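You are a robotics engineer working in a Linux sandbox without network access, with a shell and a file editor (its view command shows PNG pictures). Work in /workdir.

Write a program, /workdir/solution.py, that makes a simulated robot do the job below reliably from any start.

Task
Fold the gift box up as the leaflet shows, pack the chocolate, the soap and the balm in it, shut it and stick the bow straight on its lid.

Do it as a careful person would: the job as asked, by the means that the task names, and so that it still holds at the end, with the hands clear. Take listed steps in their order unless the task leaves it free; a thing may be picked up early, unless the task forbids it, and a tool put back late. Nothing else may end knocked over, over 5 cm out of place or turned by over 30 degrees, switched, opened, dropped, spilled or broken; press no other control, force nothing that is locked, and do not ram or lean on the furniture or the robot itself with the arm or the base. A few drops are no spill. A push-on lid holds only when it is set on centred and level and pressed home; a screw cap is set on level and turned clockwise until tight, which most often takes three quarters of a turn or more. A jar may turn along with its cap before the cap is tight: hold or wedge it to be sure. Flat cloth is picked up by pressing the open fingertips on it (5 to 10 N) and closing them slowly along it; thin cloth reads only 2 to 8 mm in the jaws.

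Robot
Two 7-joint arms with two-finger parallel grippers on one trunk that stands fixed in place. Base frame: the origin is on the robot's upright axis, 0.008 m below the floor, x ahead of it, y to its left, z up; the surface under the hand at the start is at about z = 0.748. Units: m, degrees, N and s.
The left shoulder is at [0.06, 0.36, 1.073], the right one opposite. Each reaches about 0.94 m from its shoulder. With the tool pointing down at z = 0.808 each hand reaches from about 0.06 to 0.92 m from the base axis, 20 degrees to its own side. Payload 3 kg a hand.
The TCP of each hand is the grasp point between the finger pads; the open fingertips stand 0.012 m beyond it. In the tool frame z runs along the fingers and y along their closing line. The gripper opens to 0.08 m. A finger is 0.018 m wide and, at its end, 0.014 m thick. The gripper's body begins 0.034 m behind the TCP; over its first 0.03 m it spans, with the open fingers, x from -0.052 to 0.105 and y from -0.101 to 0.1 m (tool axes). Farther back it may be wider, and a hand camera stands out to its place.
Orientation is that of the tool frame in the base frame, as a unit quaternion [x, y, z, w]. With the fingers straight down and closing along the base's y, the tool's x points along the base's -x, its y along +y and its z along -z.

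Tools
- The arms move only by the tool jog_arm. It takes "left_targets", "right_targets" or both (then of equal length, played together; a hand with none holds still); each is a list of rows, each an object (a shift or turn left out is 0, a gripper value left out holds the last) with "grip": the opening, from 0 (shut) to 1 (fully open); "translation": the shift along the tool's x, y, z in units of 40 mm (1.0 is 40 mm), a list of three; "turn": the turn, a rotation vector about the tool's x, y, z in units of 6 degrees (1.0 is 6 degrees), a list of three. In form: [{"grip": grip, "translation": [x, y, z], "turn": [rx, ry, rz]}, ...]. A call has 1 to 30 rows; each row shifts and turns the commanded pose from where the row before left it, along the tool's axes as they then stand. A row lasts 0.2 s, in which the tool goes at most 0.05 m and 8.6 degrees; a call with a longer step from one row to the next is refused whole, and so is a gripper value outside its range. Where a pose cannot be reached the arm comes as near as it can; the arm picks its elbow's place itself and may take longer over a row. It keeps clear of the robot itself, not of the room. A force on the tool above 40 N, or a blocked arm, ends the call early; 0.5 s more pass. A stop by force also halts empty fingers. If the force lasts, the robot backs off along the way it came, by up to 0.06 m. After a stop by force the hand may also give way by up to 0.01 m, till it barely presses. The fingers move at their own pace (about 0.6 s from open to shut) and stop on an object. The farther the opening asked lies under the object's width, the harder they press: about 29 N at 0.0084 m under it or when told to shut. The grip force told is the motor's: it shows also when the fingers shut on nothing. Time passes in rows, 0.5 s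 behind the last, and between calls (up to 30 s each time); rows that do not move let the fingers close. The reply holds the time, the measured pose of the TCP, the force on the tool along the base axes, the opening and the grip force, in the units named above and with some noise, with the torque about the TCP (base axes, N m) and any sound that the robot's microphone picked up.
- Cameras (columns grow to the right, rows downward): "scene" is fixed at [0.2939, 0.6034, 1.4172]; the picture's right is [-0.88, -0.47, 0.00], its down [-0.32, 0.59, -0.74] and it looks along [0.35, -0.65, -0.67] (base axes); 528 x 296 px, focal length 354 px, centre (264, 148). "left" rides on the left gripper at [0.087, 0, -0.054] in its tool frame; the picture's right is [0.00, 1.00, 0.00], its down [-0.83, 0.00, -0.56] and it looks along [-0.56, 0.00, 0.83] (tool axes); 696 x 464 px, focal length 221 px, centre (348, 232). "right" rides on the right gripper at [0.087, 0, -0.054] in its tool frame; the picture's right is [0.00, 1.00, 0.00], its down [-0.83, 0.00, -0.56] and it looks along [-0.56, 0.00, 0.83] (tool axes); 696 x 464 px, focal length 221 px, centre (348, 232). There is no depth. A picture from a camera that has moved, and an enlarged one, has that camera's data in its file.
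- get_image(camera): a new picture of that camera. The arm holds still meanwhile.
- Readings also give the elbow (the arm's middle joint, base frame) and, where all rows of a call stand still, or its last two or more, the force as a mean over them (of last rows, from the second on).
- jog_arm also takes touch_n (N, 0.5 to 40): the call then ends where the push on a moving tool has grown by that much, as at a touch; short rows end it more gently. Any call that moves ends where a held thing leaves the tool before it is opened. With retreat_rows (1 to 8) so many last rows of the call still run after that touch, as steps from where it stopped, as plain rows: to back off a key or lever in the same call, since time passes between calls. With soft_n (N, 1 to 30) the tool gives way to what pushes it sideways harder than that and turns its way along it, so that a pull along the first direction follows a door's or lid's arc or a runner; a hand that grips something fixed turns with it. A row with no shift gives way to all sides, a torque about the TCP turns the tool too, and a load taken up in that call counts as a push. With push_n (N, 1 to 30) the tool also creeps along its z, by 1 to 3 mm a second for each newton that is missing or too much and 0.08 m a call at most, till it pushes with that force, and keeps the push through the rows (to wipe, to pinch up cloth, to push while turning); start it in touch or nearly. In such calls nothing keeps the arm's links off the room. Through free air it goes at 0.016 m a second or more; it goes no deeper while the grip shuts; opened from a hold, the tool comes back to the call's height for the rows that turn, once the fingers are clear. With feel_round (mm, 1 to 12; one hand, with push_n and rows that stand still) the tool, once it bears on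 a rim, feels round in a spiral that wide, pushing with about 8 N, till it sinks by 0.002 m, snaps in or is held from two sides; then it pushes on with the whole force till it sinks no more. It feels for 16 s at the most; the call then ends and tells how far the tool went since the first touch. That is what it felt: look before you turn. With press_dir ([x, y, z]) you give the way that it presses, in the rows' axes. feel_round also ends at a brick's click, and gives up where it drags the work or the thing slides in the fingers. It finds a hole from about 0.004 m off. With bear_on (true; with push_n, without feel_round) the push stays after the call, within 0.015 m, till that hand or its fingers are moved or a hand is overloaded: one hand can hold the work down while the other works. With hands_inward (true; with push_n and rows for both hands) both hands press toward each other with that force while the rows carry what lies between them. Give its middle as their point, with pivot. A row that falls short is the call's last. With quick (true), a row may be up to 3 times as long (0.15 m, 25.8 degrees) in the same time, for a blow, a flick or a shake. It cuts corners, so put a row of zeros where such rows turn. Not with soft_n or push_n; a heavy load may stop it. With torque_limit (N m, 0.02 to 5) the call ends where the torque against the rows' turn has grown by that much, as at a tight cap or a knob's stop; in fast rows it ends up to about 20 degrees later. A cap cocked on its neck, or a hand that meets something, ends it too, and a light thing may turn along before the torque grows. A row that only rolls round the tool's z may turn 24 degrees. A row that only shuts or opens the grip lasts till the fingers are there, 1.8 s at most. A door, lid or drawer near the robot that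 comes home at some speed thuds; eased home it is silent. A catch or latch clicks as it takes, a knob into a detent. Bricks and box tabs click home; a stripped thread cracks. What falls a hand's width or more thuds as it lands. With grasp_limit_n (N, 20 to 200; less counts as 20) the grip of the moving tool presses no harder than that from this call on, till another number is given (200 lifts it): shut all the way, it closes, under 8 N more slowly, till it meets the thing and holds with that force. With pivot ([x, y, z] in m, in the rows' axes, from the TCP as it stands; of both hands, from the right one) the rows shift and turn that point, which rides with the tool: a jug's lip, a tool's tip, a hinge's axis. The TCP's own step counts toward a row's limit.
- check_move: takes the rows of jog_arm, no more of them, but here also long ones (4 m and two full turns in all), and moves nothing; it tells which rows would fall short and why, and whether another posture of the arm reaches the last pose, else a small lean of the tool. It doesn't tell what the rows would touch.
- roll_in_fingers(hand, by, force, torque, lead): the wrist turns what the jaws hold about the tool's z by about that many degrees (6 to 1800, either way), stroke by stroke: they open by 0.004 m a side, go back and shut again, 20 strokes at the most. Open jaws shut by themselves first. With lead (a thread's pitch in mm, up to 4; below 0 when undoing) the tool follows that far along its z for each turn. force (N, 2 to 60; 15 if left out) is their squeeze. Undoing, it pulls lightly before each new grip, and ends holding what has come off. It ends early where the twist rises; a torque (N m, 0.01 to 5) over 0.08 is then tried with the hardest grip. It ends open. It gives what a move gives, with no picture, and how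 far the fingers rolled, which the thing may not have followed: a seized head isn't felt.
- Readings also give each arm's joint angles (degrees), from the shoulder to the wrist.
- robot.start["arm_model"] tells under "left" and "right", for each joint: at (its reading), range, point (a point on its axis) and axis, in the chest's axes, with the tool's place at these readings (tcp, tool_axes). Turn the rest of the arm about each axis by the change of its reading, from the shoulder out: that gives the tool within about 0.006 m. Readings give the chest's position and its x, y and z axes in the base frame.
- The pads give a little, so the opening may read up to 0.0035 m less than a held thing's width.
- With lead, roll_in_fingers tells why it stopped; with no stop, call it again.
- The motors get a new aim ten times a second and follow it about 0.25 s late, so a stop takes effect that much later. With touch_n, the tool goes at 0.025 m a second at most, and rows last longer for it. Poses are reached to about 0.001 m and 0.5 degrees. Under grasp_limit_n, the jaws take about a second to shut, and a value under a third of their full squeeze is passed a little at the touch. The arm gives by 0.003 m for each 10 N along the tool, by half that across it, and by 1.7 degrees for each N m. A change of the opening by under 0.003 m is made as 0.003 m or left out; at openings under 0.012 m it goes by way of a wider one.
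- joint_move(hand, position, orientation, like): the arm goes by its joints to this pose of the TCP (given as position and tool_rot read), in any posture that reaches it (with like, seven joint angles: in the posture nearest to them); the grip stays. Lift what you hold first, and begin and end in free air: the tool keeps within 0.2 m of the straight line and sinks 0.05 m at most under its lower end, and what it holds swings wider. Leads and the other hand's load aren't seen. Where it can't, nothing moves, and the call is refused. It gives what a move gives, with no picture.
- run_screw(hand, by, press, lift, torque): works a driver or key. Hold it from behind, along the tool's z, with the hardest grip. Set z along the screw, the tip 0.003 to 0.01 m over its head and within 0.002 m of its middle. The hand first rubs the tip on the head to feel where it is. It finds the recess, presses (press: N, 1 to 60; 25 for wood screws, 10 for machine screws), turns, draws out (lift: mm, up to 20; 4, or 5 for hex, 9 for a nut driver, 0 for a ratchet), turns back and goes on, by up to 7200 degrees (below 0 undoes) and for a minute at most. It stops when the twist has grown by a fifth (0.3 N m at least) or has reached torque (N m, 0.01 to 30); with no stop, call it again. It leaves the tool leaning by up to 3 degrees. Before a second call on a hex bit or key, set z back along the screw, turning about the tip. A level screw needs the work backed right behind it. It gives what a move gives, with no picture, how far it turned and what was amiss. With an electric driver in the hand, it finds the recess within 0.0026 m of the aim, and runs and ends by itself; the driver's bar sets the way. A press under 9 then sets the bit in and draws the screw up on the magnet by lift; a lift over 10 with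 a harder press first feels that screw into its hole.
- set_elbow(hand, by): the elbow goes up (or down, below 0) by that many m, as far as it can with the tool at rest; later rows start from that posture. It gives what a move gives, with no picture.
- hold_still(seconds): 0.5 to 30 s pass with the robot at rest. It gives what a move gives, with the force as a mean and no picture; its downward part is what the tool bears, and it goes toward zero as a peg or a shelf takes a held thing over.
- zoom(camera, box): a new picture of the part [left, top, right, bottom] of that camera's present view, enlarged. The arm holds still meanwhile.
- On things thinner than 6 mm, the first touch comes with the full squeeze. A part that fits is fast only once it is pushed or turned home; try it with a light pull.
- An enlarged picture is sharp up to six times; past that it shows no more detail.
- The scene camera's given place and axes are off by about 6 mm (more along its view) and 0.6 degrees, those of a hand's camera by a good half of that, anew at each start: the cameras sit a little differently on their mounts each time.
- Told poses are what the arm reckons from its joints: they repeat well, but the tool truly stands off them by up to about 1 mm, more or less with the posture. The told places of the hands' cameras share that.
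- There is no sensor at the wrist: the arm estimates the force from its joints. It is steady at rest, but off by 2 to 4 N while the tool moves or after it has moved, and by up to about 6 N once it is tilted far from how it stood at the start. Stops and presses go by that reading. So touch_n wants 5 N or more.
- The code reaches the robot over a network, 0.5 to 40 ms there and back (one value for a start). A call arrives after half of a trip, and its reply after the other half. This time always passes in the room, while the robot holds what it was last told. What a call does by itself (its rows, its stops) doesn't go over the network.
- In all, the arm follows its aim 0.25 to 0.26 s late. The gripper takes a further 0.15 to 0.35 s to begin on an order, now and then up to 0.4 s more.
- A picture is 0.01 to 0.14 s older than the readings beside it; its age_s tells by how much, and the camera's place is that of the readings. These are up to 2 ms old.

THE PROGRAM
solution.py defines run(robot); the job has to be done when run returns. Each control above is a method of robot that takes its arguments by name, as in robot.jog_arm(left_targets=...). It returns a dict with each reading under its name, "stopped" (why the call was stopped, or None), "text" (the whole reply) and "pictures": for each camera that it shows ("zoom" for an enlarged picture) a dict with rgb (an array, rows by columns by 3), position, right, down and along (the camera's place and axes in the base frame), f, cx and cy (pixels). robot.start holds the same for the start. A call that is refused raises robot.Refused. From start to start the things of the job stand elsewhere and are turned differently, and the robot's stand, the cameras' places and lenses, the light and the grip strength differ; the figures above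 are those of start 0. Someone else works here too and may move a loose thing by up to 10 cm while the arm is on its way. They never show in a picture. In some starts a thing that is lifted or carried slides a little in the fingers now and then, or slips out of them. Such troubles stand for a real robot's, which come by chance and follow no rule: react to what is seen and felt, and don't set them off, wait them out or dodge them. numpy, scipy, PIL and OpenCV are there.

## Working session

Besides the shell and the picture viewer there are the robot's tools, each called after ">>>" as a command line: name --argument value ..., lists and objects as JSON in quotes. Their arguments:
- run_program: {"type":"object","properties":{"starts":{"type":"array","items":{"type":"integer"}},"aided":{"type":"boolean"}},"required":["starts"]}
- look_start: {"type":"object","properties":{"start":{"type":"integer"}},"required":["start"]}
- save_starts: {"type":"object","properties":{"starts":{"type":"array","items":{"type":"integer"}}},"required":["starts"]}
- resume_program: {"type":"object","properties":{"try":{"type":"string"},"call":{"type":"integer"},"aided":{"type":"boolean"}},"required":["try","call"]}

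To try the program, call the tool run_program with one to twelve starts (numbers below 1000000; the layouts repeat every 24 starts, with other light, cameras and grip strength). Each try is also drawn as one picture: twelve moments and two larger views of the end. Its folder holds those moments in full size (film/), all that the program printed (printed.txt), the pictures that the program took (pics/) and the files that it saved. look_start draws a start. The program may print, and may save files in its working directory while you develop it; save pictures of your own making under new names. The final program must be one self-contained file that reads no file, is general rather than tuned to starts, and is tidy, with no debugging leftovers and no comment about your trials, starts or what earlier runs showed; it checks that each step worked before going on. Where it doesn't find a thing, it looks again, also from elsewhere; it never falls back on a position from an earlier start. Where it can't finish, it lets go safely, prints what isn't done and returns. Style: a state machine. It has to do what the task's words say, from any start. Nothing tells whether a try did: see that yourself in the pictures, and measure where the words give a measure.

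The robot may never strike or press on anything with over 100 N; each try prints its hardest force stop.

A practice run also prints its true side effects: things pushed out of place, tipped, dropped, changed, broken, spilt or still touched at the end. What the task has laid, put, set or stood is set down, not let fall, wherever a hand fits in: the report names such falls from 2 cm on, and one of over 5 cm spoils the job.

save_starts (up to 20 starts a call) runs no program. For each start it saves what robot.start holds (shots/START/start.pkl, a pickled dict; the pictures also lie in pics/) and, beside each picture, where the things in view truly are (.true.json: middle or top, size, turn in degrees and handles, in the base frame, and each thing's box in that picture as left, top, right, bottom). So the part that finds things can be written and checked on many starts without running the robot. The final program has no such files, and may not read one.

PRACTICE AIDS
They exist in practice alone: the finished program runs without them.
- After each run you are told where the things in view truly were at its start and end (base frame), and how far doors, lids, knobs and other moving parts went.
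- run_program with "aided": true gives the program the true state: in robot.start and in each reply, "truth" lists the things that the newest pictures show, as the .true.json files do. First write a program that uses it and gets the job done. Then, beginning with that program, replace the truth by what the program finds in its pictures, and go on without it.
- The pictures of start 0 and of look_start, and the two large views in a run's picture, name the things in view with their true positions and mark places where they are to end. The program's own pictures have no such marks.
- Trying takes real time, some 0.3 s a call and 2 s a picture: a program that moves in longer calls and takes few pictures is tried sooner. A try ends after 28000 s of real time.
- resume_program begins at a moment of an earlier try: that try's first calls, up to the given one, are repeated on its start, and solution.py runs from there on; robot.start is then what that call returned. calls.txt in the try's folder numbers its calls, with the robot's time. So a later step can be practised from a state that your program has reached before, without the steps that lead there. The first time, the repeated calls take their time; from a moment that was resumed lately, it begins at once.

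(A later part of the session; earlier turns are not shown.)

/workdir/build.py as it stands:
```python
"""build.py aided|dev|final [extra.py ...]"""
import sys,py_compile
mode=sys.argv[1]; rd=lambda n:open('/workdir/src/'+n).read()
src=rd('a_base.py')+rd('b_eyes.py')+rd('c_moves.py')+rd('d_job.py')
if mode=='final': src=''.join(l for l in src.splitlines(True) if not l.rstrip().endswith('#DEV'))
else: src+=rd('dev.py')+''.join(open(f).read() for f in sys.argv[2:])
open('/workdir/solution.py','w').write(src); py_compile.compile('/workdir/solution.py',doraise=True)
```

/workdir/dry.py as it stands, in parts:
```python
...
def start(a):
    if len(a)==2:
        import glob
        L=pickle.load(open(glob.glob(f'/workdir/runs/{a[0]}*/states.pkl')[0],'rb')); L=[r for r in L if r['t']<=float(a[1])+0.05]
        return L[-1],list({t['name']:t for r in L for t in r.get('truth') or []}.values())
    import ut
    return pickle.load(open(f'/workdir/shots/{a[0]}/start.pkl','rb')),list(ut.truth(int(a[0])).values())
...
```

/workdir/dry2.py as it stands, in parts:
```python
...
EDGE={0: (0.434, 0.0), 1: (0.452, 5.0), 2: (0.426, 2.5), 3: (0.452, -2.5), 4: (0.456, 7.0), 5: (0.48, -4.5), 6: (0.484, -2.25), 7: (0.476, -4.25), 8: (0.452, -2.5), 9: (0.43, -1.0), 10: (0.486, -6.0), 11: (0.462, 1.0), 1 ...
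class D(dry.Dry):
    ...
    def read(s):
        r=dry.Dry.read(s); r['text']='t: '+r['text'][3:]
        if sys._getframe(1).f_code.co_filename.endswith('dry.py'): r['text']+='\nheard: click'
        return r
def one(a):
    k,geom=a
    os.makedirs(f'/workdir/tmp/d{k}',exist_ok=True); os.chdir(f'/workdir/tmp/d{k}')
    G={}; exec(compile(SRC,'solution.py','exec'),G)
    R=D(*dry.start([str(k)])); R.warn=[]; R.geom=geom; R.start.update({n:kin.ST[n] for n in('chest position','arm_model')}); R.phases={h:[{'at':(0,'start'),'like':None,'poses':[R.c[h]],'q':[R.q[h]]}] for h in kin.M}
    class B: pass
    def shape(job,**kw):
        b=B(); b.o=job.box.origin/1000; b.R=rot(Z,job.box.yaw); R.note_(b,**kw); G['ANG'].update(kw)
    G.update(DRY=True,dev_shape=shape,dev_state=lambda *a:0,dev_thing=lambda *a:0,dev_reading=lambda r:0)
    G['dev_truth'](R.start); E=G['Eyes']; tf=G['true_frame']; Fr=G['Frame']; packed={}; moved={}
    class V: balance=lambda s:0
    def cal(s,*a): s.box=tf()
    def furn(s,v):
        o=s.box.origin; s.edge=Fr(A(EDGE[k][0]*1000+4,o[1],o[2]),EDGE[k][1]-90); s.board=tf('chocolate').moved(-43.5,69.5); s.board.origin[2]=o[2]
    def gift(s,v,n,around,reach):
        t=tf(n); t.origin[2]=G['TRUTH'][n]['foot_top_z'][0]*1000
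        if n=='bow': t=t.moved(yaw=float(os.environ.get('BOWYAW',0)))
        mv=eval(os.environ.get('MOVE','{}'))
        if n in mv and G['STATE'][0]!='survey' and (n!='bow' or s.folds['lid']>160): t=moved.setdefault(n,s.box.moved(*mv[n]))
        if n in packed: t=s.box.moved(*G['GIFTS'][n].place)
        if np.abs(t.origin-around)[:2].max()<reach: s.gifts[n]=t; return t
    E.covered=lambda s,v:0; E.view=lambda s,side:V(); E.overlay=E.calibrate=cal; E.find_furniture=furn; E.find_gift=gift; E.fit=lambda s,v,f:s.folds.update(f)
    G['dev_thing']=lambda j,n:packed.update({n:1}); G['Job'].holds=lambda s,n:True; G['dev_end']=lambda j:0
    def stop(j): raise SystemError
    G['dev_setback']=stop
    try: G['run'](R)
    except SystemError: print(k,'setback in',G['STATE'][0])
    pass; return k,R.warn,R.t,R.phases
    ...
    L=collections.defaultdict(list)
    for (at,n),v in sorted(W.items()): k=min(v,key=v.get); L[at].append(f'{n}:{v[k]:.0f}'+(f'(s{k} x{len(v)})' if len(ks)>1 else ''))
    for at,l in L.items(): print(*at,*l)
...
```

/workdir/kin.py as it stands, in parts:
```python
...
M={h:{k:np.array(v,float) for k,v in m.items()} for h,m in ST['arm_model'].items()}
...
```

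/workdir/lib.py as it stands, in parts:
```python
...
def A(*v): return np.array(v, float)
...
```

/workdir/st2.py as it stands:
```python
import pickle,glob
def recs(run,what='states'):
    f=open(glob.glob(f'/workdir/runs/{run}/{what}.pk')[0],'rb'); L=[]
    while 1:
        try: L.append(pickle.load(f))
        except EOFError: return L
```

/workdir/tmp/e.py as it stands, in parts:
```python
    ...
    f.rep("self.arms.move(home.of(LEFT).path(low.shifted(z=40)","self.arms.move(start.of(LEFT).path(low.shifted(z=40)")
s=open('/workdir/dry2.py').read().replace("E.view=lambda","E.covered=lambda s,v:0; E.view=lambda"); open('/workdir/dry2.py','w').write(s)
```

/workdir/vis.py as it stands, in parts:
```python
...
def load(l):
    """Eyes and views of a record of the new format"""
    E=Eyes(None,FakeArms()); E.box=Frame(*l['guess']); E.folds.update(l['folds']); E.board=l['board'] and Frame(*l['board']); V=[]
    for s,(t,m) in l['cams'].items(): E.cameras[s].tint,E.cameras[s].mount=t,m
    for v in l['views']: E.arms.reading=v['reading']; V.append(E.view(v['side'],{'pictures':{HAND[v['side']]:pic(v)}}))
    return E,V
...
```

```bash
cd /workdir && python3 - <<'E'
import pickle,numpy as np
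np.set_printoptions(precision=4,suppress=True,linewidth=150)
for k in (0,19,23,95,119):
    s=pickle.load(open(f'shots/{k}/start.pkl','rb')); m=s['arm_model']['right']
    print(k,s['chest position'],np.array(m['point'])[1],m['at'], s['right_position'])
print(np.array(m['point'])); print(np.array(m['axis'])); print(m['range'], m['tcp'])
E
grep -h -n "out of reach" runs/0[67]*/log.txt | cut -c1-300 | head; cat src/dev.py | cut -c1-200; cat mkres.py | head -30
```

```text
0 [-0.0001, 0.0001, 1.0731] [ 0.06 -0.36  0.  ] [2.75, -6.47, 3.14, 135.39, 0.47, 51.04, 5.56] [0.5425, -0.3098, 1.0123]
19 [0.0002, -0.0001, 1.0729] [ 0.06 -0.36  0.  ] [4.51, -25.91, 4.72, 150.56, 2.47, 55.24, 7.31] [0.4423, -0.2971, 1.0355]
23 [-0.0, -0.0001, 1.0729] [ 0.06 -0.36  0.  ] [10.48, 8.45, 5.41, 110.31, -0.96, 61.29, 16.26] [0.6303, -0.2004, 1.0543]
95 [-0.0001, -0.0, 1.0729] [ 0.06 -0.36  0.  ] [7.65, 9.16, 4.94, 112.68, -0.94, 58.17, 13.06] [0.6356, -0.2336, 1.0327]
119 [-0.0001, -0.0001, 1.0731] [ 0.06 -0.36  0.  ] [8.93, 3.09, 4.96, 117.05, -0.31, 59.89, 14.02] [0.6048, -0.226, 1.0557]
[[ 0.06   -0.36    0.    ]
 [ 0.06   -0.36    0.    ]
 [ 0.0768 -0.3574  0.3155]
 [ 0.1568 -0.3376  0.3111]
 [ 0.5193 -0.2474  0.1897]
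 [ 0.5193 -0.2474  0.1897]
 [ 0.6046 -0.2261  0.0827]]
[[ 0.      0.      1.    ]
 [-0.1552  0.9879  0.    ]
 [ 0.0532  0.0084  0.9986]
 [-0.2399  0.9708  0.0047]
 [ 0.8391  0.2098 -0.5019]
 [-0.2426  0.9701  0.    ]
 [-0.0002 -0.0001 -1.    ]]
[[-164.0, 164.0], [-99.0, 99.0], [-164.0, 164.0], [6.0, 174.0], [-164.0, 164.0], [-33.0, 179.0], [-209.0, 119.0]] [0.6046, -0.2261, -0.0173]
24:SETBACK a pose is out of reach
186:SETBACK a pose is out of reach
189:SETBACK a pose is out of reach
192:SETBACK a pose is out of reach
195:SETBACK a pose is out of reach
198:SETBACK a pose is out of reach
201:SETBACK a pose is out of reach


# ---- development only
import pickle
DRY = False
LOG = open('log.txt', 'w')
def log(*a): print(*a, file=LOG, flush=True)
SH = {'front wall': 'f', 'back wall': 'b', 'lid': 'lid', 'tuck flap': 'tuck'}
for _m in ('left', 'right'): SH.update({_m + ' outer wall': _m[0] + 'o', _m + ' wall top': _m[0] + 't', _m + ' inner wall': _m[0] + 'i', _m + ' front ear': _m[0] + 'fe', _m + ' back ear': _m[0] + 'be'
TRUTH, ANG, _last, _ST, _LOOKS = {}, {}, {}, open('states.pk', 'wb'), open('looks.pk', 'wb')
def dev_truth(r):
    for t in r.get('truth') or []:
        TRUTH[t['name']] = t
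        if 'now' in t: ANG[SH.get(t['name'][9:], t['name'])] = t['now']
def dev_reading(r):
    dev_truth(r)
    if not DRY: pickle.dump({k: v for k, v in r.items() if k != 'pictures'}, _ST); _ST.flush()
    for l in r['text'].split('\n'):
        if l.startswith(('heard', 'stopped')) and 'as was asked' not in l: log('   !', r['t'], l[:90])
def _f(v, d=0): return ','.join(f'{x + 0.0:.{d}f}' for x in np.round(v, d))
def true_frame(n='gift box'):
    t = TRUTH[n]; return Frame(vec(*t['centre']) * 1000, t['yaw'])
def dev_state(job, tag, hands='lr'):
    a, B = job.arms, job.box; r = a.reading
    s = ' '.join(f'{n}={v:.0f}' for n, v in sorted(ANG.items()) if abs(v - _last.get(n, 0)) > 1.5 and not _last.update({n: v}))
    b = [t for t in r.get('truth') or [] if t['name'] == 'gift box']
    b = f"{_f(B.local(true_frame().origin))} y{wrap(b[0]['yaw'] - B.yaw):.0f}" + (f" t{b[0]['tilt']}" if b[0]['tilt'] else '') if b else '-'
    log(' ', tag, r['t'], s, '|', b, *[f"{HAND[h][0].upper()}[{_f(B.of(h).local(a.pose(h).p))}]F[{_f(a.force(h) @ rot(Z, B.yaw))}]w{a.width(h):.1f}" for h in (LEFT, RIGHT) if HAND[h][0] in hands])
def dev_thing(job, n):
    if n in TRUTH: log('   ', n, _f(job.box.local(true_frame(n).origin)), f'y{wrap(TRUTH[n]["yaw"] - job.box.yaw):.0f} t{TRUTH[n]["tilt"]}')
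def dev_shape(job, **k): pass
def dev_side(job, touch, **k):
    m = HAND[job.side][0]
    dev_shape(job, touch='f b ' + ' '.join(m + t for t in touch.split()), **{n if n in ('b', 'off') else m + n: v for n, v in k.items()})
STATE = ['']
def dev_enter(job, state):
    STATE[0] = state.__name__; log(state.__name__, job.arms.reading['t'])
    if DRY: return
    def lit(v):
        if isinstance(v, (Frame, Pose)): return f'{type(v).__name__}({",".join(map(lit, v))})'
        if isinstance(v, np.ndarray): return f'np.array({v.tolist()},"{v.dtype}")'
        if isinstance(v, dict): return ('defaultdict(float,' if isinstance(v, defaultdict) else '(') + '{' + ','.join(f'{k!r}:{lit(x)}' for k, x in v.items()) + '})'
        return 'job.' + v.__name__ if callable(v) else repr(v)
    code = [f'{o}.{k}={lit(v)}' for o in ('job', 'job.eyes', 'job.arms', 'job.eyes.cameras[1]', 'job.eyes.cameras[-1]') for k, v in vars(eval(o, {'job': job})).items() if k not in ('robot', 'arms', 'e
    pickle.dump((state.__name__, job.arms.reading['t'], code + [f'ANG.update({ANG})', f'TRUTH.update({TRUTH})']), _JOBS); _JOBS.flush()
_JOBS = open('jobs.pk', 'wb')
def dev_begin(job, state): return state
_PICS, _N = [], [0]
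def dev_picture(eyes, side, r):
    dev_truth(r); p = r['pictures'][HAND[side]]
    _PICS.append({**p, 'side': side, 'rgb': cv2.imencode('.png', p['rgb'])[1], 'fresh': [t['name'] for t in r.get('truth') or []], 'reading': {k: v for k, v in eyes.arms.reading.items() if k != 'pictu
def dev_dump(e, what, expected=None):
    if not _PICS: return
    pickle.dump({'state': STATE[0], 'what': what, 'views': _PICS, 'truth': TRUTH, 'ang': ANG, 'guess': tuple(e.box), 'folds': dict(e.folds), 'expected': expected, 'board': e.board and tuple(e.board),
                 'cams': {s: (c.tint, c.mount) for s, c in e.cameras.items()}}, _LOOKS); _LOOKS.flush(); _PICS.clear(); _N[0] += 1
def true_fold(k):
    g = lambda n: ANG.get(n, 0)
    if isinstance(k, str): return g('b') + g('lid') if k == 'lid' else g(k if k == 'tuck' else k[0])
    return g(HAND[k[1]][0] + ''.join(w[0] for w in k[0].split()))
def dev_fit(e, found, folds, share):
    dev_dump(e, 'box', folds); b, F = found
    t = true_frame() if 'gift box' in TRUTH else b
    log(f'  fit#{_N[0] - 1} {share:.2f} d[{_f(e.box.local(b.origin)[:2])} y{wrap(b.yaw - e.box.yaw):.0f}] err[{_f(t.local(b.origin))} y{wrap(b.yaw - t.yaw):.0f}]',
        *[f"{k if isinstance(k, str) else ''.join(w[0] for w in k[0].split())}={F[k]:.0f}/{true_fold(k):.0f}" for k in folds])
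def dev_gift(e, name, fr, score):
    dev_dump(e, name)
    if name in TRUTH: log(f'  see#{_N[0] - 1} {name} {score:.2f}', *([f'err[{_f(true_frame(name).local(fr.origin)[:2])} y{wrap(fr.yaw - TRUTH[name]["yaw"], LOOKS[name].period):.0f}]'] if score > LOOKS
    else: log(f'  see#{_N[0] - 1} {name} {score:.2f}', _f(e.box.local(fr.origin)), f'y{wrap(fr.yaw - e.box.yaw):.0f}')
def dev_yaw(y, s): log(f'  bow yaw {y:.0f} {s:.2f}', *([f"err {wrap(y - TRUTH['bow']['yaw']):.0f}"] if 'bow' in TRUTH else []))
def dev_look(job, *sides):
    if DRY: return
    for side in sides: job.eyes.view(side)
    dev_dump(job.eyes, 'extra')
def dev_setback(job):
    dev_look(job, LEFT, RIGHT); dev_state(job, 'last')
def dev_end(job):
    log('END', job.arms.reading['t'], *[f'{k}={v:.0f}' for k, v in sorted(ANG.items()) if abs(v - 90) > 2.5])
    for n in GIFTS: dev_thing(job, n)
"""mkres.py RUN STATE [nth] [stop_state] : writes tmp/res.py (build.py dev tmp/res.py) and prints the call to resume at"""
import sys,st2
run,name=sys.argv[1:3]; n=int(sys.argv[3]) if sys.argv[3:] else 1
_,t,code=[r for r in st2.recs(run,'jobs') if r[0]==name][n-1]
s='def dev_begin(job, state):\n'+''.join(f'    {c}\n' for c in code)+f'    return job.{name}\n'
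if sys.argv[4:]: s+=f'Job.{sys.argv[4]} = lambda self: None\n'
open('/workdir/tmp/res.py','w').write(s)
print([l for l in open(f'/workdir/runs/{run}/calls.txt') if l[0].isdigit() and abs(float(l.split()[1])-t)<0.06])
```

```bash
cd /workdir && python3 - <<'E'
import st2,numpy as np
np.set_printoptions(precision=0,suppress=True,linewidth=150)
for r in st2.recs('070_start95','states'):
    if 313<r['t']<352:
        p=np.array(r['right_position'])*1000
        print(r['t'],p,round(np.hypot(p[0]-60,p[1]+360)),np.array(r['right_joint angles']), [l[:160] for l in r['text'].splitlines() if not l.startswith(('left','right','chest','t:'))])
import kin
# reach of upright hand
m=kin.M['right']; P=m['point']*1000
L=np.linalg.norm(P[3]-P[1])+np.linalg.norm(P[4]-P[3]); print(L, m['tcp']*1000-P[5])
for z in (760,770,800,840,880,940,980):
    print(z, np.sqrt(L**2-(z+207-1073)**2)+88)
E
grep -l "out of reach" runs/0[67]*/log.txt; python3 - <<'E'
import st2,glob
for run in ['068_start63']:
  for r in st2.recs(run,'states'):
    if 'out of reach' in r['text']: print(r['t'],r['stopped'],[l[:400] for l in r['text'].splitlines() if not l.startswith(('left','right','chest','t:'))], r['right_joint angles'], r['right_position']); break
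E
```

```text
313.7 [ 556. -107.  980.] 556 [-48.  45.  85. 119. -50.  67.  55.] ['stops so far: 1, the hardest at 40 N']
315.6 [579. 166. 940.] 739 [  8.  62.  63.  72. -54.  76.  63.] ['stops so far: 1, the hardest at 40 N']
318.3 [670. -98. 940.] 663 [-30.  53.  69.  96. -53.  69.  47.] ['stops so far: 1, the hardest at 40 N']
321.5 [757. -46. 848.] 764 [ -6.  70.  56.  63. -55.  72.  40.] ['stops so far: 1, the hardest at 40 N']
323.1 [755. -47. 798.] 762 [ -6.  75.  55.  62. -58.  68.  40.] ['stops so far: 1, the hardest at 40 N']
325.2 [755. -47. 775.] 762 [ -5.  77.  53.  61. -58.  66.  40.] ['stops so far: 1, the hardest at 40 N']
327.1 [755. -47. 775.] 762 [ -5.  77.  53.  61. -58.  66.  40.] ['stops so far: 1, the hardest at 40 N']
328.0 [754. -48. 848.] 761 [ -8.  71.  57.  65. -57.  71.  41.] ['stops so far: 1, the hardest at 40 N']
331.6 [554. 215. 845.] 758 [ 17.  70.  58.  66. -57.  71.  66.] ['stops so far: 1, the hardest at 40 N']
335.2 [568. 217. 780.] 769 [ 20.  78.  55.  58. -60.  68.  64.] ['stops so far: 1, the hardest at 40 N']
336.3 [568. 217. 780.] 769 [ 20.  78.  55.  58. -60.  68.  64.] ['stops so far: 1, the hardest at 40 N']
337.2 [554. 215. 845.] 758 [ 17.  70.  57.  66. -57.  71.  66.] ['stops so far: 1, the hardest at 40 N']
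338.9 [579. 167. 941.] 740 [  8.  61.  63.  72. -53.  76.  63.] ['stops so far: 1, the hardest at 40 N']
342.5 [671. -97. 941.] 665 [-30.  54.  69.  96. -53.  69.  50.] ['stops so far: 1, the hardest at 40 N']
344.9 [ 771. -132.  849.] 746 [-18.  69.  59.  70. -58.  70.  36.] ['stops so far: 1, the hardest at 40 N']
346.5 [ 769. -132.  800.] 745 [-16.  72.  55.  70. -59.  66.  36.] ['stops so far: 1, the hardest at 40 N']
348.6 [ 769. -132.  776.] 745 [-15.  74.  54.  69. -60.  64.  36.] ['stops so far: 1, the hardest at 40 N']
349.8 [ 769. -132.  777.] 744 [-15.  74.  54.  69. -60.  64.  36.] ['stops so far: 1, the hardest at 40 N']
351.3 [ 769. -133.  849.] 744 [-18.  68.  58.  72. -57.  69.  36.] ['stops so far: 1, the hardest at 40 N']
719.3956137392055 [  88.   11. -207.]
760 799.5434273937243
770 800.961463942623
800 804.3616747615747
840 806.9256213734549
880 807.2593753766496
940 803.5795197371206
980 798.3056025875118
runs/066_start63/log.txt
runs/068_start63/log.txt
497.9 None ['stops so far: 1, the hardest at 40 N'] [39.5, 79.8, 55.1, 25.9, -54.2, 85.0, 56.1] [0.5543, 0.2763, 0.8898]
```

>>> save_starts --starts '[1000,1001,1002,1003,1004,1005,1006,1007,1008,1009,1010,1011,1012,1013,1014,1015,1016,1017,1018,1019]'

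```text
shots/1000: start.pkl, pics/000_scene.true.json, pics/000_right.true.json, pics/000_left.true.json
shots/1001: start.pkl, pics/000_scene.true.json, pics/000_right.true.json, pics/000_left.true.json
shots/1002: start.pkl, pics/000_scene.true.json, pics/000_right.true.json, pics/000_left.true.json
shots/1003: start.pkl, pics/000_scene.true.json, pics/000_right.true.json, pics/000_left.true.json
shots/1004: start.pkl, pics/000_scene.true.json, pics/000_right.true.json, pics/000_left.true.json
shots/1005: start.pkl, pics/000_scene.true.json, pics/000_right.true.json, pics/000_left.true.json
shots/1006: start.pkl, pics/000_scene.true.json, pics/000_right.true.json, pics/000_left.true.json
shots/1007: start.pkl, pics/000_scene.true.json, pics/000_right.true.json, pics/000_left.true.json
shots/1008: start.pkl, pics/000_scene.true.json, pics/000_right.true.json, pics/000_left.true.json
shots/1009: start.pkl, pics/000_scene.true.json, pics/000_right.true.json, pics/000_left.true.json
shots/1010: start.pkl, pics/000_scene.true.json, pics/000_right.true.json, pics/000_left.true.json
shots/1011: start.pkl, pics/000_scene.true.json, pics/000_right.true.json, pics/000_left.true.json
shots/1012: start.pkl, pics/000_scene.true.json, pics/000_right.true.json, pics/000_left.true.json
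shots/1013: start.pkl, pics/000_scene.true.json, pics/000_right.true.json, pics/000_left.true.json
shots/1014: start.pkl, pics/000_scene.true.json, pics/000_right.true.json, pics/000_left.true.json
shots/1015: start.pkl, pics/000_scene.true.json, pics/000_right.true.json, pics/000_left.true.json
shots/1016: start.pkl, pics/000_scene.true.json, pics/000_right.true.json, pics/000_left.true.json
shots/1017: start.pkl, pics/000_scene.true.json, pics/000_right.true.json, pics/000_left.true.json
shots/1018: start.pkl, pics/000_scene.true.json, pics/000_right.true.json, pics/000_left.true.json
shots/1019: start.pkl, pics/000_scene.true.json, pics/000_right.true.json, pics/000_left.true.json
```

>>> save_starts --starts '[1020,1021,1022,1023,1024,1025,1026,1027,1028,1029,1030,1031,1032,1033,1034,1035,1036,1037,1038,1039]'

```text
shots/1020: start.pkl, pics/000_scene.true.json, pics/000_right.true.json, pics/000_left.true.json
shots/1021: start.pkl, pics/000_scene.true.json, pics/000_right.true.json, pics/000_left.true.json
shots/1022: start.pkl, pics/000_scene.true.json, pics/000_right.true.json, pics/000_left.true.json
shots/1023: start.pkl, pics/000_scene.true.json, pics/000_right.true.json, pics/000_left.true.json
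shots/1024: start.pkl, pics/000_scene.true.json, pics/000_right.true.json, pics/000_left.true.json
shots/1025: start.pkl, pics/000_scene.true.json, pics/000_right.true.json, pics/000_left.true.json
shots/1026: start.pkl, pics/000_scene.true.json, pics/000_right.true.json, pics/000_left.true.json
shots/1027: start.pkl, pics/000_scene.true.json, pics/000_right.true.json, pics/000_left.true.json
shots/1028: start.pkl, pics/000_scene.true.json, pics/000_right.true.json, pics/000_left.true.json
shots/1029: start.pkl, pics/000_scene.true.json, pics/000_right.true.json, pics/000_left.true.json
shots/1030: start.pkl, pics/000_scene.true.json, pics/000_right.true.json, pics/000_left.true.json
shots/1031: start.pkl, pics/000_scene.true.json, pics/000_right.true.json, pics/000_left.true.json
shots/1032: start.pkl, pics/000_scene.true.json, pics/000_right.true.json, pics/000_left.true.json
shots/1033: start.pkl, pics/000_scene.true.json, pics/000_right.true.json, pics/000_left.true.json
shots/1034: start.pkl, pics/000_scene.true.json, pics/000_right.true.json, pics/000_left.true.json
shots/1035: start.pkl, pics/000_scene.true.json, pics/000_right.true.json, pics/000_left.true.json
shots/1036: start.pkl, pics/000_scene.true.json, pics/000_right.true.json, pics/000_left.true.json
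shots/1037: start.pkl, pics/000_scene.true.json, pics/000_right.true.json, pics/000_left.true.json
shots/1038: start.pkl, pics/000_scene.true.json, pics/000_right.true.json, pics/000_left.true.json
shots/1039: start.pkl, pics/000_scene.true.json, pics/000_right.true.json, pics/000_left.true.json
```

>>> save_starts --starts '[1040,1041,1042,1043,1044,1045,1046,1047,1048,1049,1050,1051,1052,1053,1054,1055,1056,1057,1058,1059]'

```text
shots/1040: start.pkl, pics/000_scene.true.json, pics/000_right.true.json, pics/000_left.true.json
shots/1041: start.pkl, pics/000_scene.true.json, pics/000_right.true.json, pics/000_left.true.json
shots/1042: start.pkl, pics/000_scene.true.json, pics/000_right.true.json, pics/000_left.true.json
shots/1043: start.pkl, pics/000_scene.true.json, pics/000_right.true.json, pics/000_left.true.json
shots/1044: start.pkl, pics/000_scene.true.json, pics/000_right.true.json, pics/000_left.true.json
shots/1045: start.pkl, pics/000_scene.true.json, pics/000_right.true.json, pics/000_left.true.json
shots/1046: start.pkl, pics/000_scene.true.json, pics/000_right.true.json, pics/000_left.true.json
shots/1047: start.pkl, pics/000_scene.true.json, pics/000_right.true.json, pics/000_left.true.json
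shots/1048: start.pkl, pics/000_scene.true.json, pics/000_right.true.json, pics/000_left.true.json
shots/1049: start.pkl, pics/000_scene.true.json, pics/000_right.true.json, pics/000_left.true.json
shots/1050: start.pkl, pics/000_scene.true.json, pics/000_right.true.json, pics/000_left.true.json
shots/1051: start.pkl, pics/000_scene.true.json, pics/000_right.true.json, pics/000_left.true.json
shots/1052: start.pkl, pics/000_scene.true.json, pics/000_right.true.json, pics/000_left.true.json
shots/1053: start.pkl, pics/000_scene.true.json, pics/000_right.true.json, pics/000_left.true.json
shots/1054: start.pkl, pics/000_scene.true.json, pics/000_right.true.json, pics/000_left.true.json
shots/1055: start.pkl, pics/000_scene.true.json, pics/000_right.true.json, pics/000_left.true.json
shots/1056: start.pkl, pics/000_scene.true.json, pics/000_right.true.json, pics/000_left.true.json
shots/1057: start.pkl, pics/000_scene.true.json, pics/000_right.true.json, pics/000_left.true.json
shots/1058: start.pkl, pics/000_scene.true.json, pics/000_right.true.json, pics/000_left.true.json
shots/1059: start.pkl, pics/000_scene.true.json, pics/000_right.true.json, pics/000_left.true.json
```

>>> save_starts --starts '[1060,1061,1062,1063,1064,1065,1066,1067,1068,1069,1070,1071,1072,1073,1074,1075,1076,1077,1078,1079]'

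```text
shots/1060: start.pkl, pics/000_scene.true.json, pics/000_right.true.json, pics/000_left.true.json
shots/1061: start.pkl, pics/000_scene.true.json, pics/000_right.true.json, pics/000_left.true.json
shots/1062: start.pkl, pics/000_scene.true.json, pics/000_right.true.json, pics/000_left.true.json
shots/1063: start.pkl, pics/000_scene.true.json, pics/000_right.true.json, pics/000_left.true.json
shots/1064: start.pkl, pics/000_scene.true.json, pics/000_right.true.json, pics/000_left.true.json
shots/1065: start.pkl, pics/000_scene.true.json, pics/000_right.true.json, pics/000_left.true.json
shots/1066: start.pkl, pics/000_scene.true.json, pics/000_right.true.json, pics/000_left.true.json
shots/1067: start.pkl, pics/000_scene.true.json, pics/000_right.true.json, pics/000_left.true.json
shots/1068: start.pkl, pics/000_scene.true.json, pics/000_right.true.json, pics/000_left.true.json
shots/1069: start.pkl, pics/000_scene.true.json, pics/000_right.true.json, pics/000_left.true.json
shots/1070: start.pkl, pics/000_scene.true.json, pics/000_right.true.json, pics/000_left.true.json
shots/1071: start.pkl, pics/000_scene.true.json, pics/000_right.true.json, pics/000_left.true.json
shots/1072: start.pkl, pics/000_scene.true.json, pics/000_right.true.json, pics/000_left.true.json
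shots/1073: start.pkl, pics/000_scene.true.json, pics/000_right.true.json, pics/000_left.true.json
shots/1074: start.pkl, pics/000_scene.true.json, pics/000_right.true.json, pics/000_left.true.json
shots/1075: start.pkl, pics/000_scene.true.json, pics/000_right.true.json, pics/000_left.true.json
shots/1076: start.pkl, pics/000_scene.true.json, pics/000_right.true.json, pics/000_left.true.json
shots/1077: start.pkl, pics/000_scene.true.json, pics/000_right.true.json, pics/000_left.true.json
shots/1078: start.pkl, pics/000_scene.true.json, pics/000_right.true.json, pics/000_left.true.json
shots/1079: start.pkl, pics/000_scene.true.json, pics/000_right.true.json, pics/000_left.true.json
```

>>> save_starts --starts '[1080,1081,1082,1083,1084,1085,1086,1087,1088,1089,1090,1091,1092,1093,1094,1095,1096,1097,1098,1099]'

```text
shots/1080: start.pkl, pics/000_scene.true.json, pics/000_right.true.json, pics/000_left.true.json
shots/1081: start.pkl, pics/000_scene.true.json, pics/000_right.true.json, pics/000_left.true.json
shots/1082: start.pkl, pics/000_scene.true.json, pics/000_right.true.json, pics/000_left.true.json
shots/1083: start.pkl, pics/000_scene.true.json, pics/000_right.true.json, pics/000_left.true.json
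shots/1084: start.pkl, pics/000_scene.true.json, pics/000_right.true.json, pics/000_left.true.json
shots/1085: start.pkl, pics/000_scene.true.json, pics/000_right.true.json, pics/000_left.true.json
shots/1086: start.pkl, pics/000_scene.true.json, pics/000_right.true.json, pics/000_left.true.json
shots/1087: start.pkl, pics/000_scene.true.json, pics/000_right.true.json, pics/000_left.true.json
shots/1088: start.pkl, pics/000_scene.true.json, pics/000_right.true.json, pics/000_left.true.json
shots/1089: start.pkl, pics/000_scene.true.json, pics/000_right.true.json, pics/000_left.true.json
shots/1090: start.pkl, pics/000_scene.true.json, pics/000_right.true.json, pics/000_left.true.json
shots/1091: start.pkl, pics/000_scene.true.json, pics/000_right.true.json, pics/000_left.true.json
shots/1092: start.pkl, pics/000_scene.true.json, pics/000_right.true.json, pics/000_left.true.json
shots/1093: start.pkl, pics/000_scene.true.json, pics/000_right.true.json, pics/000_left.true.json
shots/1094: start.pkl, pics/000_scene.true.json, pics/000_right.true.json, pics/000_left.true.json
shots/1095: start.pkl, pics/000_scene.true.json, pics/000_right.true.json, pics/000_left.true.json
shots/1096: start.pkl, pics/000_scene.true.json, pics/000_right.true.json, pics/000_left.true.json
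shots/1097: start.pkl, pics/000_scene.true.json, pics/000_right.true.json, pics/000_left.true.json
shots/1098: start.pkl, pics/000_scene.true.json, pics/000_right.true.json, pics/000_left.true.json
shots/1099: start.pkl, pics/000_scene.true.json, pics/000_right.true.json, pics/000_left.true.json
```

>>> save_starts --starts '[1100,1101,1102,1103,1104,1105,1106,1107,1108,1109,1110,1111,1112,1113,1114,1115,1116,1117,1118,1119]'

```text
shots/1100: start.pkl, pics/000_scene.true.json, pics/000_right.true.json, pics/000_left.true.json
shots/1101: start.pkl, pics/000_scene.true.json, pics/000_right.true.json, pics/000_left.true.json
shots/1102: start.pkl, pics/000_scene.true.json, pics/000_right.true.json, pics/000_left.true.json
shots/1103: start.pkl, pics/000_scene.true.json, pics/000_right.true.json, pics/000_left.true.json
shots/1104: start.pkl, pics/000_scene.true.json, pics/000_right.true.json, pics/000_left.true.json
shots/1105: start.pkl, pics/000_scene.true.json, pics/000_right.true.json, pics/000_left.true.json
shots/1106: start.pkl, pics/000_scene.true.json, pics/000_right.true.json, pics/000_left.true.json
shots/1107: start.pkl, pics/000_scene.true.json, pics/000_right.true.json, pics/000_left.true.json
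shots/1108: start.pkl, pics/000_scene.true.json, pics/000_right.true.json, pics/000_left.true.json
shots/1109: start.pkl, pics/000_scene.true.json, pics/000_right.true.json, pics/000_left.true.json
shots/1110: start.pkl, pics/000_scene.true.json, pics/000_right.true.json, pics/000_left.true.json
shots/1111: start.pkl, pics/000_scene.true.json, pics/000_right.true.json, pics/000_left.true.json
shots/1112: start.pkl, pics/000_scene.true.json, pics/000_right.true.json, pics/000_left.true.json
shots/1113: start.pkl, pics/000_scene.true.json, pics/000_right.true.json, pics/000_left.true.json
shots/1114: start.pkl, pics/000_scene.true.json, pics/000_right.true.json, pics/000_left.true.json
shots/1115: start.pkl, pics/000_scene.true.json, pics/000_right.true.json, pics/000_left.true.json
shots/1116: start.pkl, pics/000_scene.true.json, pics/000_right.true.json, pics/000_left.true.json
shots/1117: start.pkl, pics/000_scene.true.json, pics/000_right.true.json, pics/000_left.true.json
shots/1118: start.pkl, pics/000_scene.true.json, pics/000_right.true.json, pics/000_left.true.json
shots/1119: start.pkl, pics/000_scene.true.json, pics/000_right.true.json, pics/000_left.true.json
```

```bash
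cd /workdir && cat dry.py && python3 - <<'E'
import json,glob,numpy as np,collections
rows=collections.defaultdict(list)
for d in glob.glob('shots/*'):
    k=int(d.split('/')[1]); T={}
    for f in glob.glob(d+'/pics/*.true.json'):
        j=json.load(open(f)); j=j['things'] if isinstance(j,dict) else j
        for t in j: T[t['name']]=t
    g=lambda n:np.array(T[n]['centre'])*1000
    b=g('gift box'); far=max([np.hypot(*(g(n)[:2]-(60,-360))) for n in('chocolate','soap','balm','bow') if n in T] or [0])
    bd=g('gift board') if 'gift board' in T else np.zeros(3)
    rows[k%24].append(f"{k}:[{b[0]:.0f},{b[1]:.0f},{T['gift box']['yaw']:.0f}|{bd[0]:.0f},{bd[1]:.0f},{T.get('gift board',{'yaw':0})['yaw']:.0f}|{far:.0f}]")
for k in sorted(rows): print(*sorted(rows[k],key=lambda s:int(s.split(':')[0])))
E
```

```text
"""dry.py RUN T | START : kinematic run of solution.py with clearance warnings (uses ex() notes for the box's shape)"""
import sys,pickle,os,inspect,numpy as np
from lib import *
import kin,geo
from scipy.spatial import ConvexHull
def near(h,p,R,like):
    q=np.clip(A(*like),kin.LIM[:,0]+1,kin.LIM[:,1]-1); p0,R0=kin.fk(h,q)[:2]; rv=Rot.from_matrix(R0.T@R).as_rotvec()
    for f in np.linspace(0.1,1,10): q,e=kin.step(h,q,p0+(p-p0)*f,R0@Rot.from_rotvec(rv*f).as_matrix(),n=8)
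    F=kin.family(h,q,25); return F[np.argmin(((F-like)**2).sum(1))],e
def seg(a,b,c,d):
    s=np.linspace(0,1,12)[:,None]; return np.linalg.norm((a+(b-a)*s)[:,None]-(c+(d-c)*s)[None],axis=2).min()
class Dry(kin.Fake):
    B=None; k={}; geom=True; out=print; lim=5; jlim=8
    def note_(s,B,**k):
        s.B=B; s.k={**s.k,**k}; s.P=geo.S(geo.panels(**{n:v for n,v in s.k.items() if v is not None})) if s.geom and not s.k.get('off') else {}
    def joint_move(s,hand,position,orientation,like=None):
        s.c[hand]=(A(*position),Rot.from_quat(orientation).as_matrix()); s.q[hand],e=near(hand,*s.c[hand],like)
        s.W={}; s.check([hand]); s.report('JM SHORT' if e>0.002 else ''); s.t+=3; return s.read()
    def jog_arm(s,**k):
        hs=[h for h in kin.M if k.get(h+'_targets')]; n=len(k[hs[0]+'_targets']); s.W={}; note=''
        for i in range(n):
            for h in hs:
                r=k[h+'_targets'][i]; assert np.linalg.norm(r['translation'])<=1.25 and (np.linalg.norm(r['turn'])<=8.6/6 or np.linalg.norm(r['turn'][:2])<1e-6),r
            note=kin.Fake.jog_arm(s,**{h+'_targets':k[h+'_targets'][i:i+1] for h in hs})['text'][4:] or note; s.t-=0.5; s.check(hs,i)
        s.t+=0.5; s.report(note); return s.read()
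    def check(s,hs,i=0):
        def w(n,d):
            if d<s.W.get(n,(1e9,))[0]: s.W[n]=(d,i)
        for h in hs:
            m=np.minimum(s.q[h]-kin.LIM[:,0],kin.LIM[:,1]-s.q[h])
            for j in np.where(m<s.jlim)[0]: w(f'{h[0]}J{j+1}',m[j])
        pt={h:kin.fk(h,s.q[h])[3] for h in kin.M}
        L={}
        for h in kin.M:
            p,R=s.c[h]; z=R[:,2]; q=pt[h]
            L[h]=[('fore',q[3],q[4],140),('wr',q[4],p-z*.21,80),('fl',p-z*.26,p-z*.1,65),('body',p-z*.07-R[:,1]*.08,p-z*.07+R[:,1]*.08,36),('cam',p-z*.067,p-z*.067+R[:,0]*.09,36)]
        if np.linalg.norm(s.c['left'][0]-s.c['right'][0])<0.45:
            d,n=min((seg(*x[1:3],*y[1:3])*1000-x[3]-y[3]-20*({x[0],y[0]}=={'fore','body'}),x[0]+'/'+y[0]) for x in L['left'] for y in L['right'])
            if d<0: w('arms.'+n,d)
        if s.B is None: return
        B=s.B
        for h in hs:
            d=(pt[h][4][2]-B.o[2])*1000-60
            if d<35 and (B.R.T@(pt[h][4]-B.o))[1]>-0.14: w(h[0]+'.wrist5/table',d)
        if not s.geom: return
        H={h:geo.hand(B.R.T@(s.c[h][0]-B.o)*1000,B.R.T@s.c[h][1],s.w[h]*1000) for h in kin.M}
        O={'o.'+n:geo.hs(q) for n,q in H['left' if hs[-1]=='right' else 'right'].items()} if np.linalg.norm(s.c['left'][0]-s.c['right'][0])<0.3 else {}
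        for h in hs:
            for n,q in H[h].items():
                fin=n[0]=='f'; on=q[q[:,1]>-100]
                if len(on) and on[:,2].min()<(0 if fin else 12 if on[np.argmin(on[:,2]),0]<250 else 36): w(f'{h[0]}.{n}/table',on[:,2].min())
                lo,hi=q.min(0)-s.lim,q.max(0)+s.lim; e=None
                for m,p in {**s.P,**(O if h==hs[-1] else {})}.items():
                    if fin and m in s.k.get('touch','').split(): continue
                    p=p[((p>lo)&(p<hi)).all(1)]
                    if len(p):
                        e=ConvexHull(q).equations if e is None else e
                        d=(p@e[:,:3].T+e[:,3]).max(1).min()
                        if d<(2 if fin else s.lim): w(f'{h[0]}.{n[:2] if fin else n}/{m}',d)
    def report(s,note):
        if s.W or note:
            ln=[f.lineno for f in inspect.stack(0) if f.filename=='solution.py' and f.lineno>s.first]
            s.out(f'L{ln[0]-s.first if ln else 0}',note,' '.join(f'{n}:{d:.0f}@{i}' for n,(d,i) in s.W.items()))
def load():
    src=open('/workdir/solution.py').read(); G={}; os.chdir('/workdir/tmp'); exec(compile(src,'solution.py','exec'),G)
    Dry.first=src[:src.index('#JOB')].count('\n'); return G
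def start(a):
    if len(a)==2:
        import glob
        L=pickle.load(open(glob.glob(f'/workdir/runs/{a[0]}*/states.pkl')[0],'rb')); L=[r for r in L if r['t']<=float(a[1])+0.05]
        return L[-1],list({t['name']:t for r in L for t in r.get('truth') or []}.values())
    import ut
    return pickle.load(open(f'/workdir/shots/{a[0]}/start.pkl','rb')),list(ut.truth(int(a[0])).values())
if __name__=='__main__':
    G=load(); R=Dry(*start(sys.argv[1:])); G['ex']=R.note_; G['DRY']=True
    G['state']=lambda a,tag,*x,j=False,**k:j and print(' ',tag,*[np.round(R.q[h]).astype(int).tolist() for h in kin.M])
    G['run'](R); print('t',round(R.t))
0:[557,116,-117|587,-263,-2|588] 1008:[557,116,-117|587,-263,-2|588] 1032:[557,116,-117|587,-263,-2|588] 1056:[557,116,-117|587,-263,-2|588] 1080:[557,116,-117|587,-263,-2|588] 1104:[557,116,-117|587,-263,-2|588]
1:[582,228,-92|667,-147,100|722] 1009:[582,228,-92|667,-147,100|722] 1033:[582,228,-92|667,-147,100|722] 1057:[582,228,-92|667,-147,100|722] 1081:[582,228,-92|667,-147,100|722] 1105:[582,228,-92|667,-147,100|722]
2:[564,259,-102|0,0,0|709] 1010:[564,258,-102|633,-51,-95|709] 1034:[564,258,-102|633,-51,-95|709] 1058:[564,258,-102|633,-51,-95|709] 1082:[564,258,-102|633,-51,-95|709] 1106:[564,258,-102|0,0,0|709]
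3:[592,191,-92|0,0,0|708] 1011:[592,191,-92|660,-174,-82|708] 1035:[592,191,-92|660,-174,-82|708] 1059:[592,191,-92|660,-174,-82|708] 1083:[592,191,-92|660,-174,-82|708] 1107:[592,191,-92|660,-174,-82|708]
4:[582,233,-92|0,0,0|685] 1012:[582,233,-92|0,0,0|685] 1036:[582,233,-92|651,-143,-105|685] 1060:[582,233,-92|651,-143,-105|685] 1084:[582,233,-92|0,0,0|685] 1108:[582,233,-92|651,-143,-105|686]
5:[632,195,-72|0,0,0|702] 1013:[632,195,-72|642,-136,-80|702] 1037:[632,195,-72|0,0,0|702] 1061:[632,195,-72|642,-136,-80|702] 1085:[632,195,-72|642,-136,-80|702] 1109:[632,195,-72|642,-136,-80|702]
6:[598,89,-93|0,0,0|714] 1014:[598,89,-93|0,0,0|714] 1038:[598,88,-93|691,-271,-97|714] 1062:[598,89,-93|0,0,0|714] 1086:[598,89,-93|691,-270,-97|714] 1110:[598,89,-93|0,0,0|714]
7:[611,290,-119|652,-107,-94|709] 1015:[611,290,-119|0,0,0|709] 1039:[611,290,-119|652,-107,-94|709] 1063:[611,290,-119|652,-107,-94|709] 1087:[611,290,-119|652,-107,-94|709] 1111:[611,290,-119|652,-107,-94|709]
8:[588,176,-76|0,0,0|638] 1016:[688,172,-76|725,-219,-113|736] 1040:[688,172,-76|725,-219,-113|736] 1064:[688,172,-76|725,-219,-113|736] 1088:[688,172,-76|725,-219,-113|736] 1112:[688,172,-76|726,-219,-113|736]
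9:[591,204,-109|619,-152,-92|666] 1017:[591,204,-109|619,-152,-92|666] 1041:[591,204,-109|619,-152,-92|666] 1065:[591,204,-109|0,0,0|666] 1089:[591,204,-109|619,-152,-92|666] 1113:[591,204,-109|619,-152,-92|666]
10:[603,240,-92|626,-123,-83|689] 1018:[603,240,-92|625,-123,-83|689] 1042:[603,240,-92|626,-123,-83|689] 1066:[603,240,-92|626,-123,-83|689] 1090:[603,240,-92|0,0,0|689] 1114:[603,240,-92|625,-123,-83|689]
11:[606,251,-84|0,0,0|711] 1019:[606,251,-84|661,-173,-81|711] 1043:[606,251,-84|661,-173,-81|711] 1067:[606,251,-84|0,0,0|711] 1091:[606,251,-84|661,-173,-81|711] 1115:[606,251,-84|661,-173,-81|711]
12:[595,128,-102|0,0,0|717] 1020:[595,128,-102|0,0,0|717] 1044:[595,128,-102|676,-193,-87|717] 1068:[595,128,-102|0,0,0|717] 1092:[595,128,-102|676,-193,-87|717] 1116:[595,128,-102|676,-193,-87|717]
13:[629,231,-62|671,-133,-96|717] 1021:[629,231,-62|671,-133,-96|717] 1045:[629,231,-62|671,-133,-96|717] 1069:[629,231,-62|671,-133,-96|717] 1093:[629,231,-62|671,-133,-96|717] 1117:[629,231,-62|671,-133,-96|717]
14:[595,267,-103|640,-118,-89|700] 1022:[644,216,-103|689,-169,-88|733] 1046:[595,267,-103|640,-117,-88|700] 1070:[592,167,-103|637,-217,-88|673] 1094:[595,267,-103|640,-117,-88|700] 1118:[595,267,-103|640,-118,-89|700]
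15:[627,254,-68|683,-118,-93|737] 1023:[627,254,-68|0,0,0|737] 1047:[627,254,-68|683,-118,-93|737] 1071:[627,254,-68|683,-118,-93|737] 1095:[627,254,-68|683,-118,-93|737] 1119:[627,254,-68|683,-118,-93|737]
16:[619,119,-118|666,-214,-94|698] 1000:[619,119,-118|666,-214,-94|698] 1024:[619,119,-118|0,0,0|698] 1048:[619,119,-118|666,-214,-94|698] 1072:[619,119,-118|0,0,0|698] 1096:[619,119,-118|0,0,0|698]
17:[584,95,-75|662,-203,-85|702] 1001:[584,95,-75|0,0,0|702] 1025:[584,95,-75|0,0,0|702] 1049:[584,95,-75|0,0,0|702] 1073:[584,95,-75|662,-203,-85|702] 1097:[584,95,-75|662,-203,-85|702]
18:[650,252,-67|698,-100,77|771] 1002:[650,252,-67|698,-100,77|771] 1026:[650,252,-67|698,-100,77|771] 1050:[650,252,-67|698,-100,77|771] 1074:[650,252,-67|698,-100,77|771] 1098:[650,252,-67|698,-100,77|771]
19:[600,74,-84|0,0,0|725] 1003:[600,74,-84|0,0,0|725] 1027:[600,74,-84|689,-265,-71|725] 1051:[600,74,-84|689,-265,-71|725] 1075:[600,74,-84|0,0,0|725] 1099:[600,74,-84|689,-265,-71|725]
20:[624,213,-89|705,-120,-83|765] 1004:[624,213,-89|705,-120,-83|765] 1028:[624,213,-89|705,-120,-83|766] 1052:[624,213,-89|705,-120,-83|765] 1076:[624,213,-89|705,-120,-83|765] 1100:[624,213,-89|0,0,0|765]
21:[580,160,-86|693,-141,-82|748] 1005:[580,160,-86|0,0,0|748] 1029:[580,160,-86|693,-141,-82|748] 1053:[580,160,-86|693,-141,-82|748] 1077:[580,160,-86|693,-141,-82|748] 1101:[580,160,-86|693,-141,-82|748]
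22:[625,227,-83|742,-146,-83|794] 1006:[625,227,-83|742,-146,-83|794] 1030:[625,227,-83|0,0,0|794] 1054:[625,227,-83|742,-146,-83|794] 1078:[625,227,-83|0,0,0|794] 1102:[625,227,-83|742,-146,-83|794]
23:[594,216,-89|0,0,0|762] 95:[594,216,-89|689,-97,95|762] 119:[695,167,-89|789,-146,95|837] 1007:[594,216,-89|689,-97,95|762] 1031:[594,216,-89|689,-97,95|762] 1055:[594,216,-89|689,-97,95|762] 1079:[594,216,-89|0,0,0|762] 1103:[594,216,-89|689,-97,95|762]
```

```bash
cd /workdir
python3 - <<'E'
s=open('/workdir/dry2.py').read()
s=s.replace("    R=D(*dry.start([str(k)]));","    OFF=eval(os.environ.get('OFF','0,0')); st,tr=dry.start([str(k)])\n    for t in tr: t['centre']=[t['centre'][0]+OFF[0]/1000,t['centre'][1]+OFF[1]/1000,t['centre'][2]]\n    R=D(st,tr);")
s=s.replace("A(EDGE[k][0]*1000+4,","A(EDGE[k][0]*1000+4+OFF[0],")
s=s.replace("f'(s{k} x{len(v)})'","f'(s{k} x{len(v)})'+(str(sorted(v)).replace(' ','') if 'SHORT' in n else '')")
open('/workdir/dry2.py','w').write(s)
E
nproc; time (for o in 0,0 100,0 100,-50 50,-50 0,-100; do echo "=== $o"; OFF=$o python3 dry2.py 2>&1 | grep -E "SHORT|setback|Error|arms\." | sed -E 's/ [lr]J[0-9]:[-0-9]+\([^)]*\)//g' | cut -c1-200; done)
```

```text
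2
=== 0,0
KeyError: 'centre'
KeyError: 'centre'
=== 100,0
KeyError: 'centre'
KeyError: 'centre'
=== 100,-50
KeyError: 'centre'
KeyError: 'centre'
=== 50,-50
KeyError: 'centre'
KeyError: 'centre'
=== 0,-100
KeyError: 'centre'
KeyError: 'centre'
real	0m3.943s
user	0m3.522s
sys	0m0.643s
```

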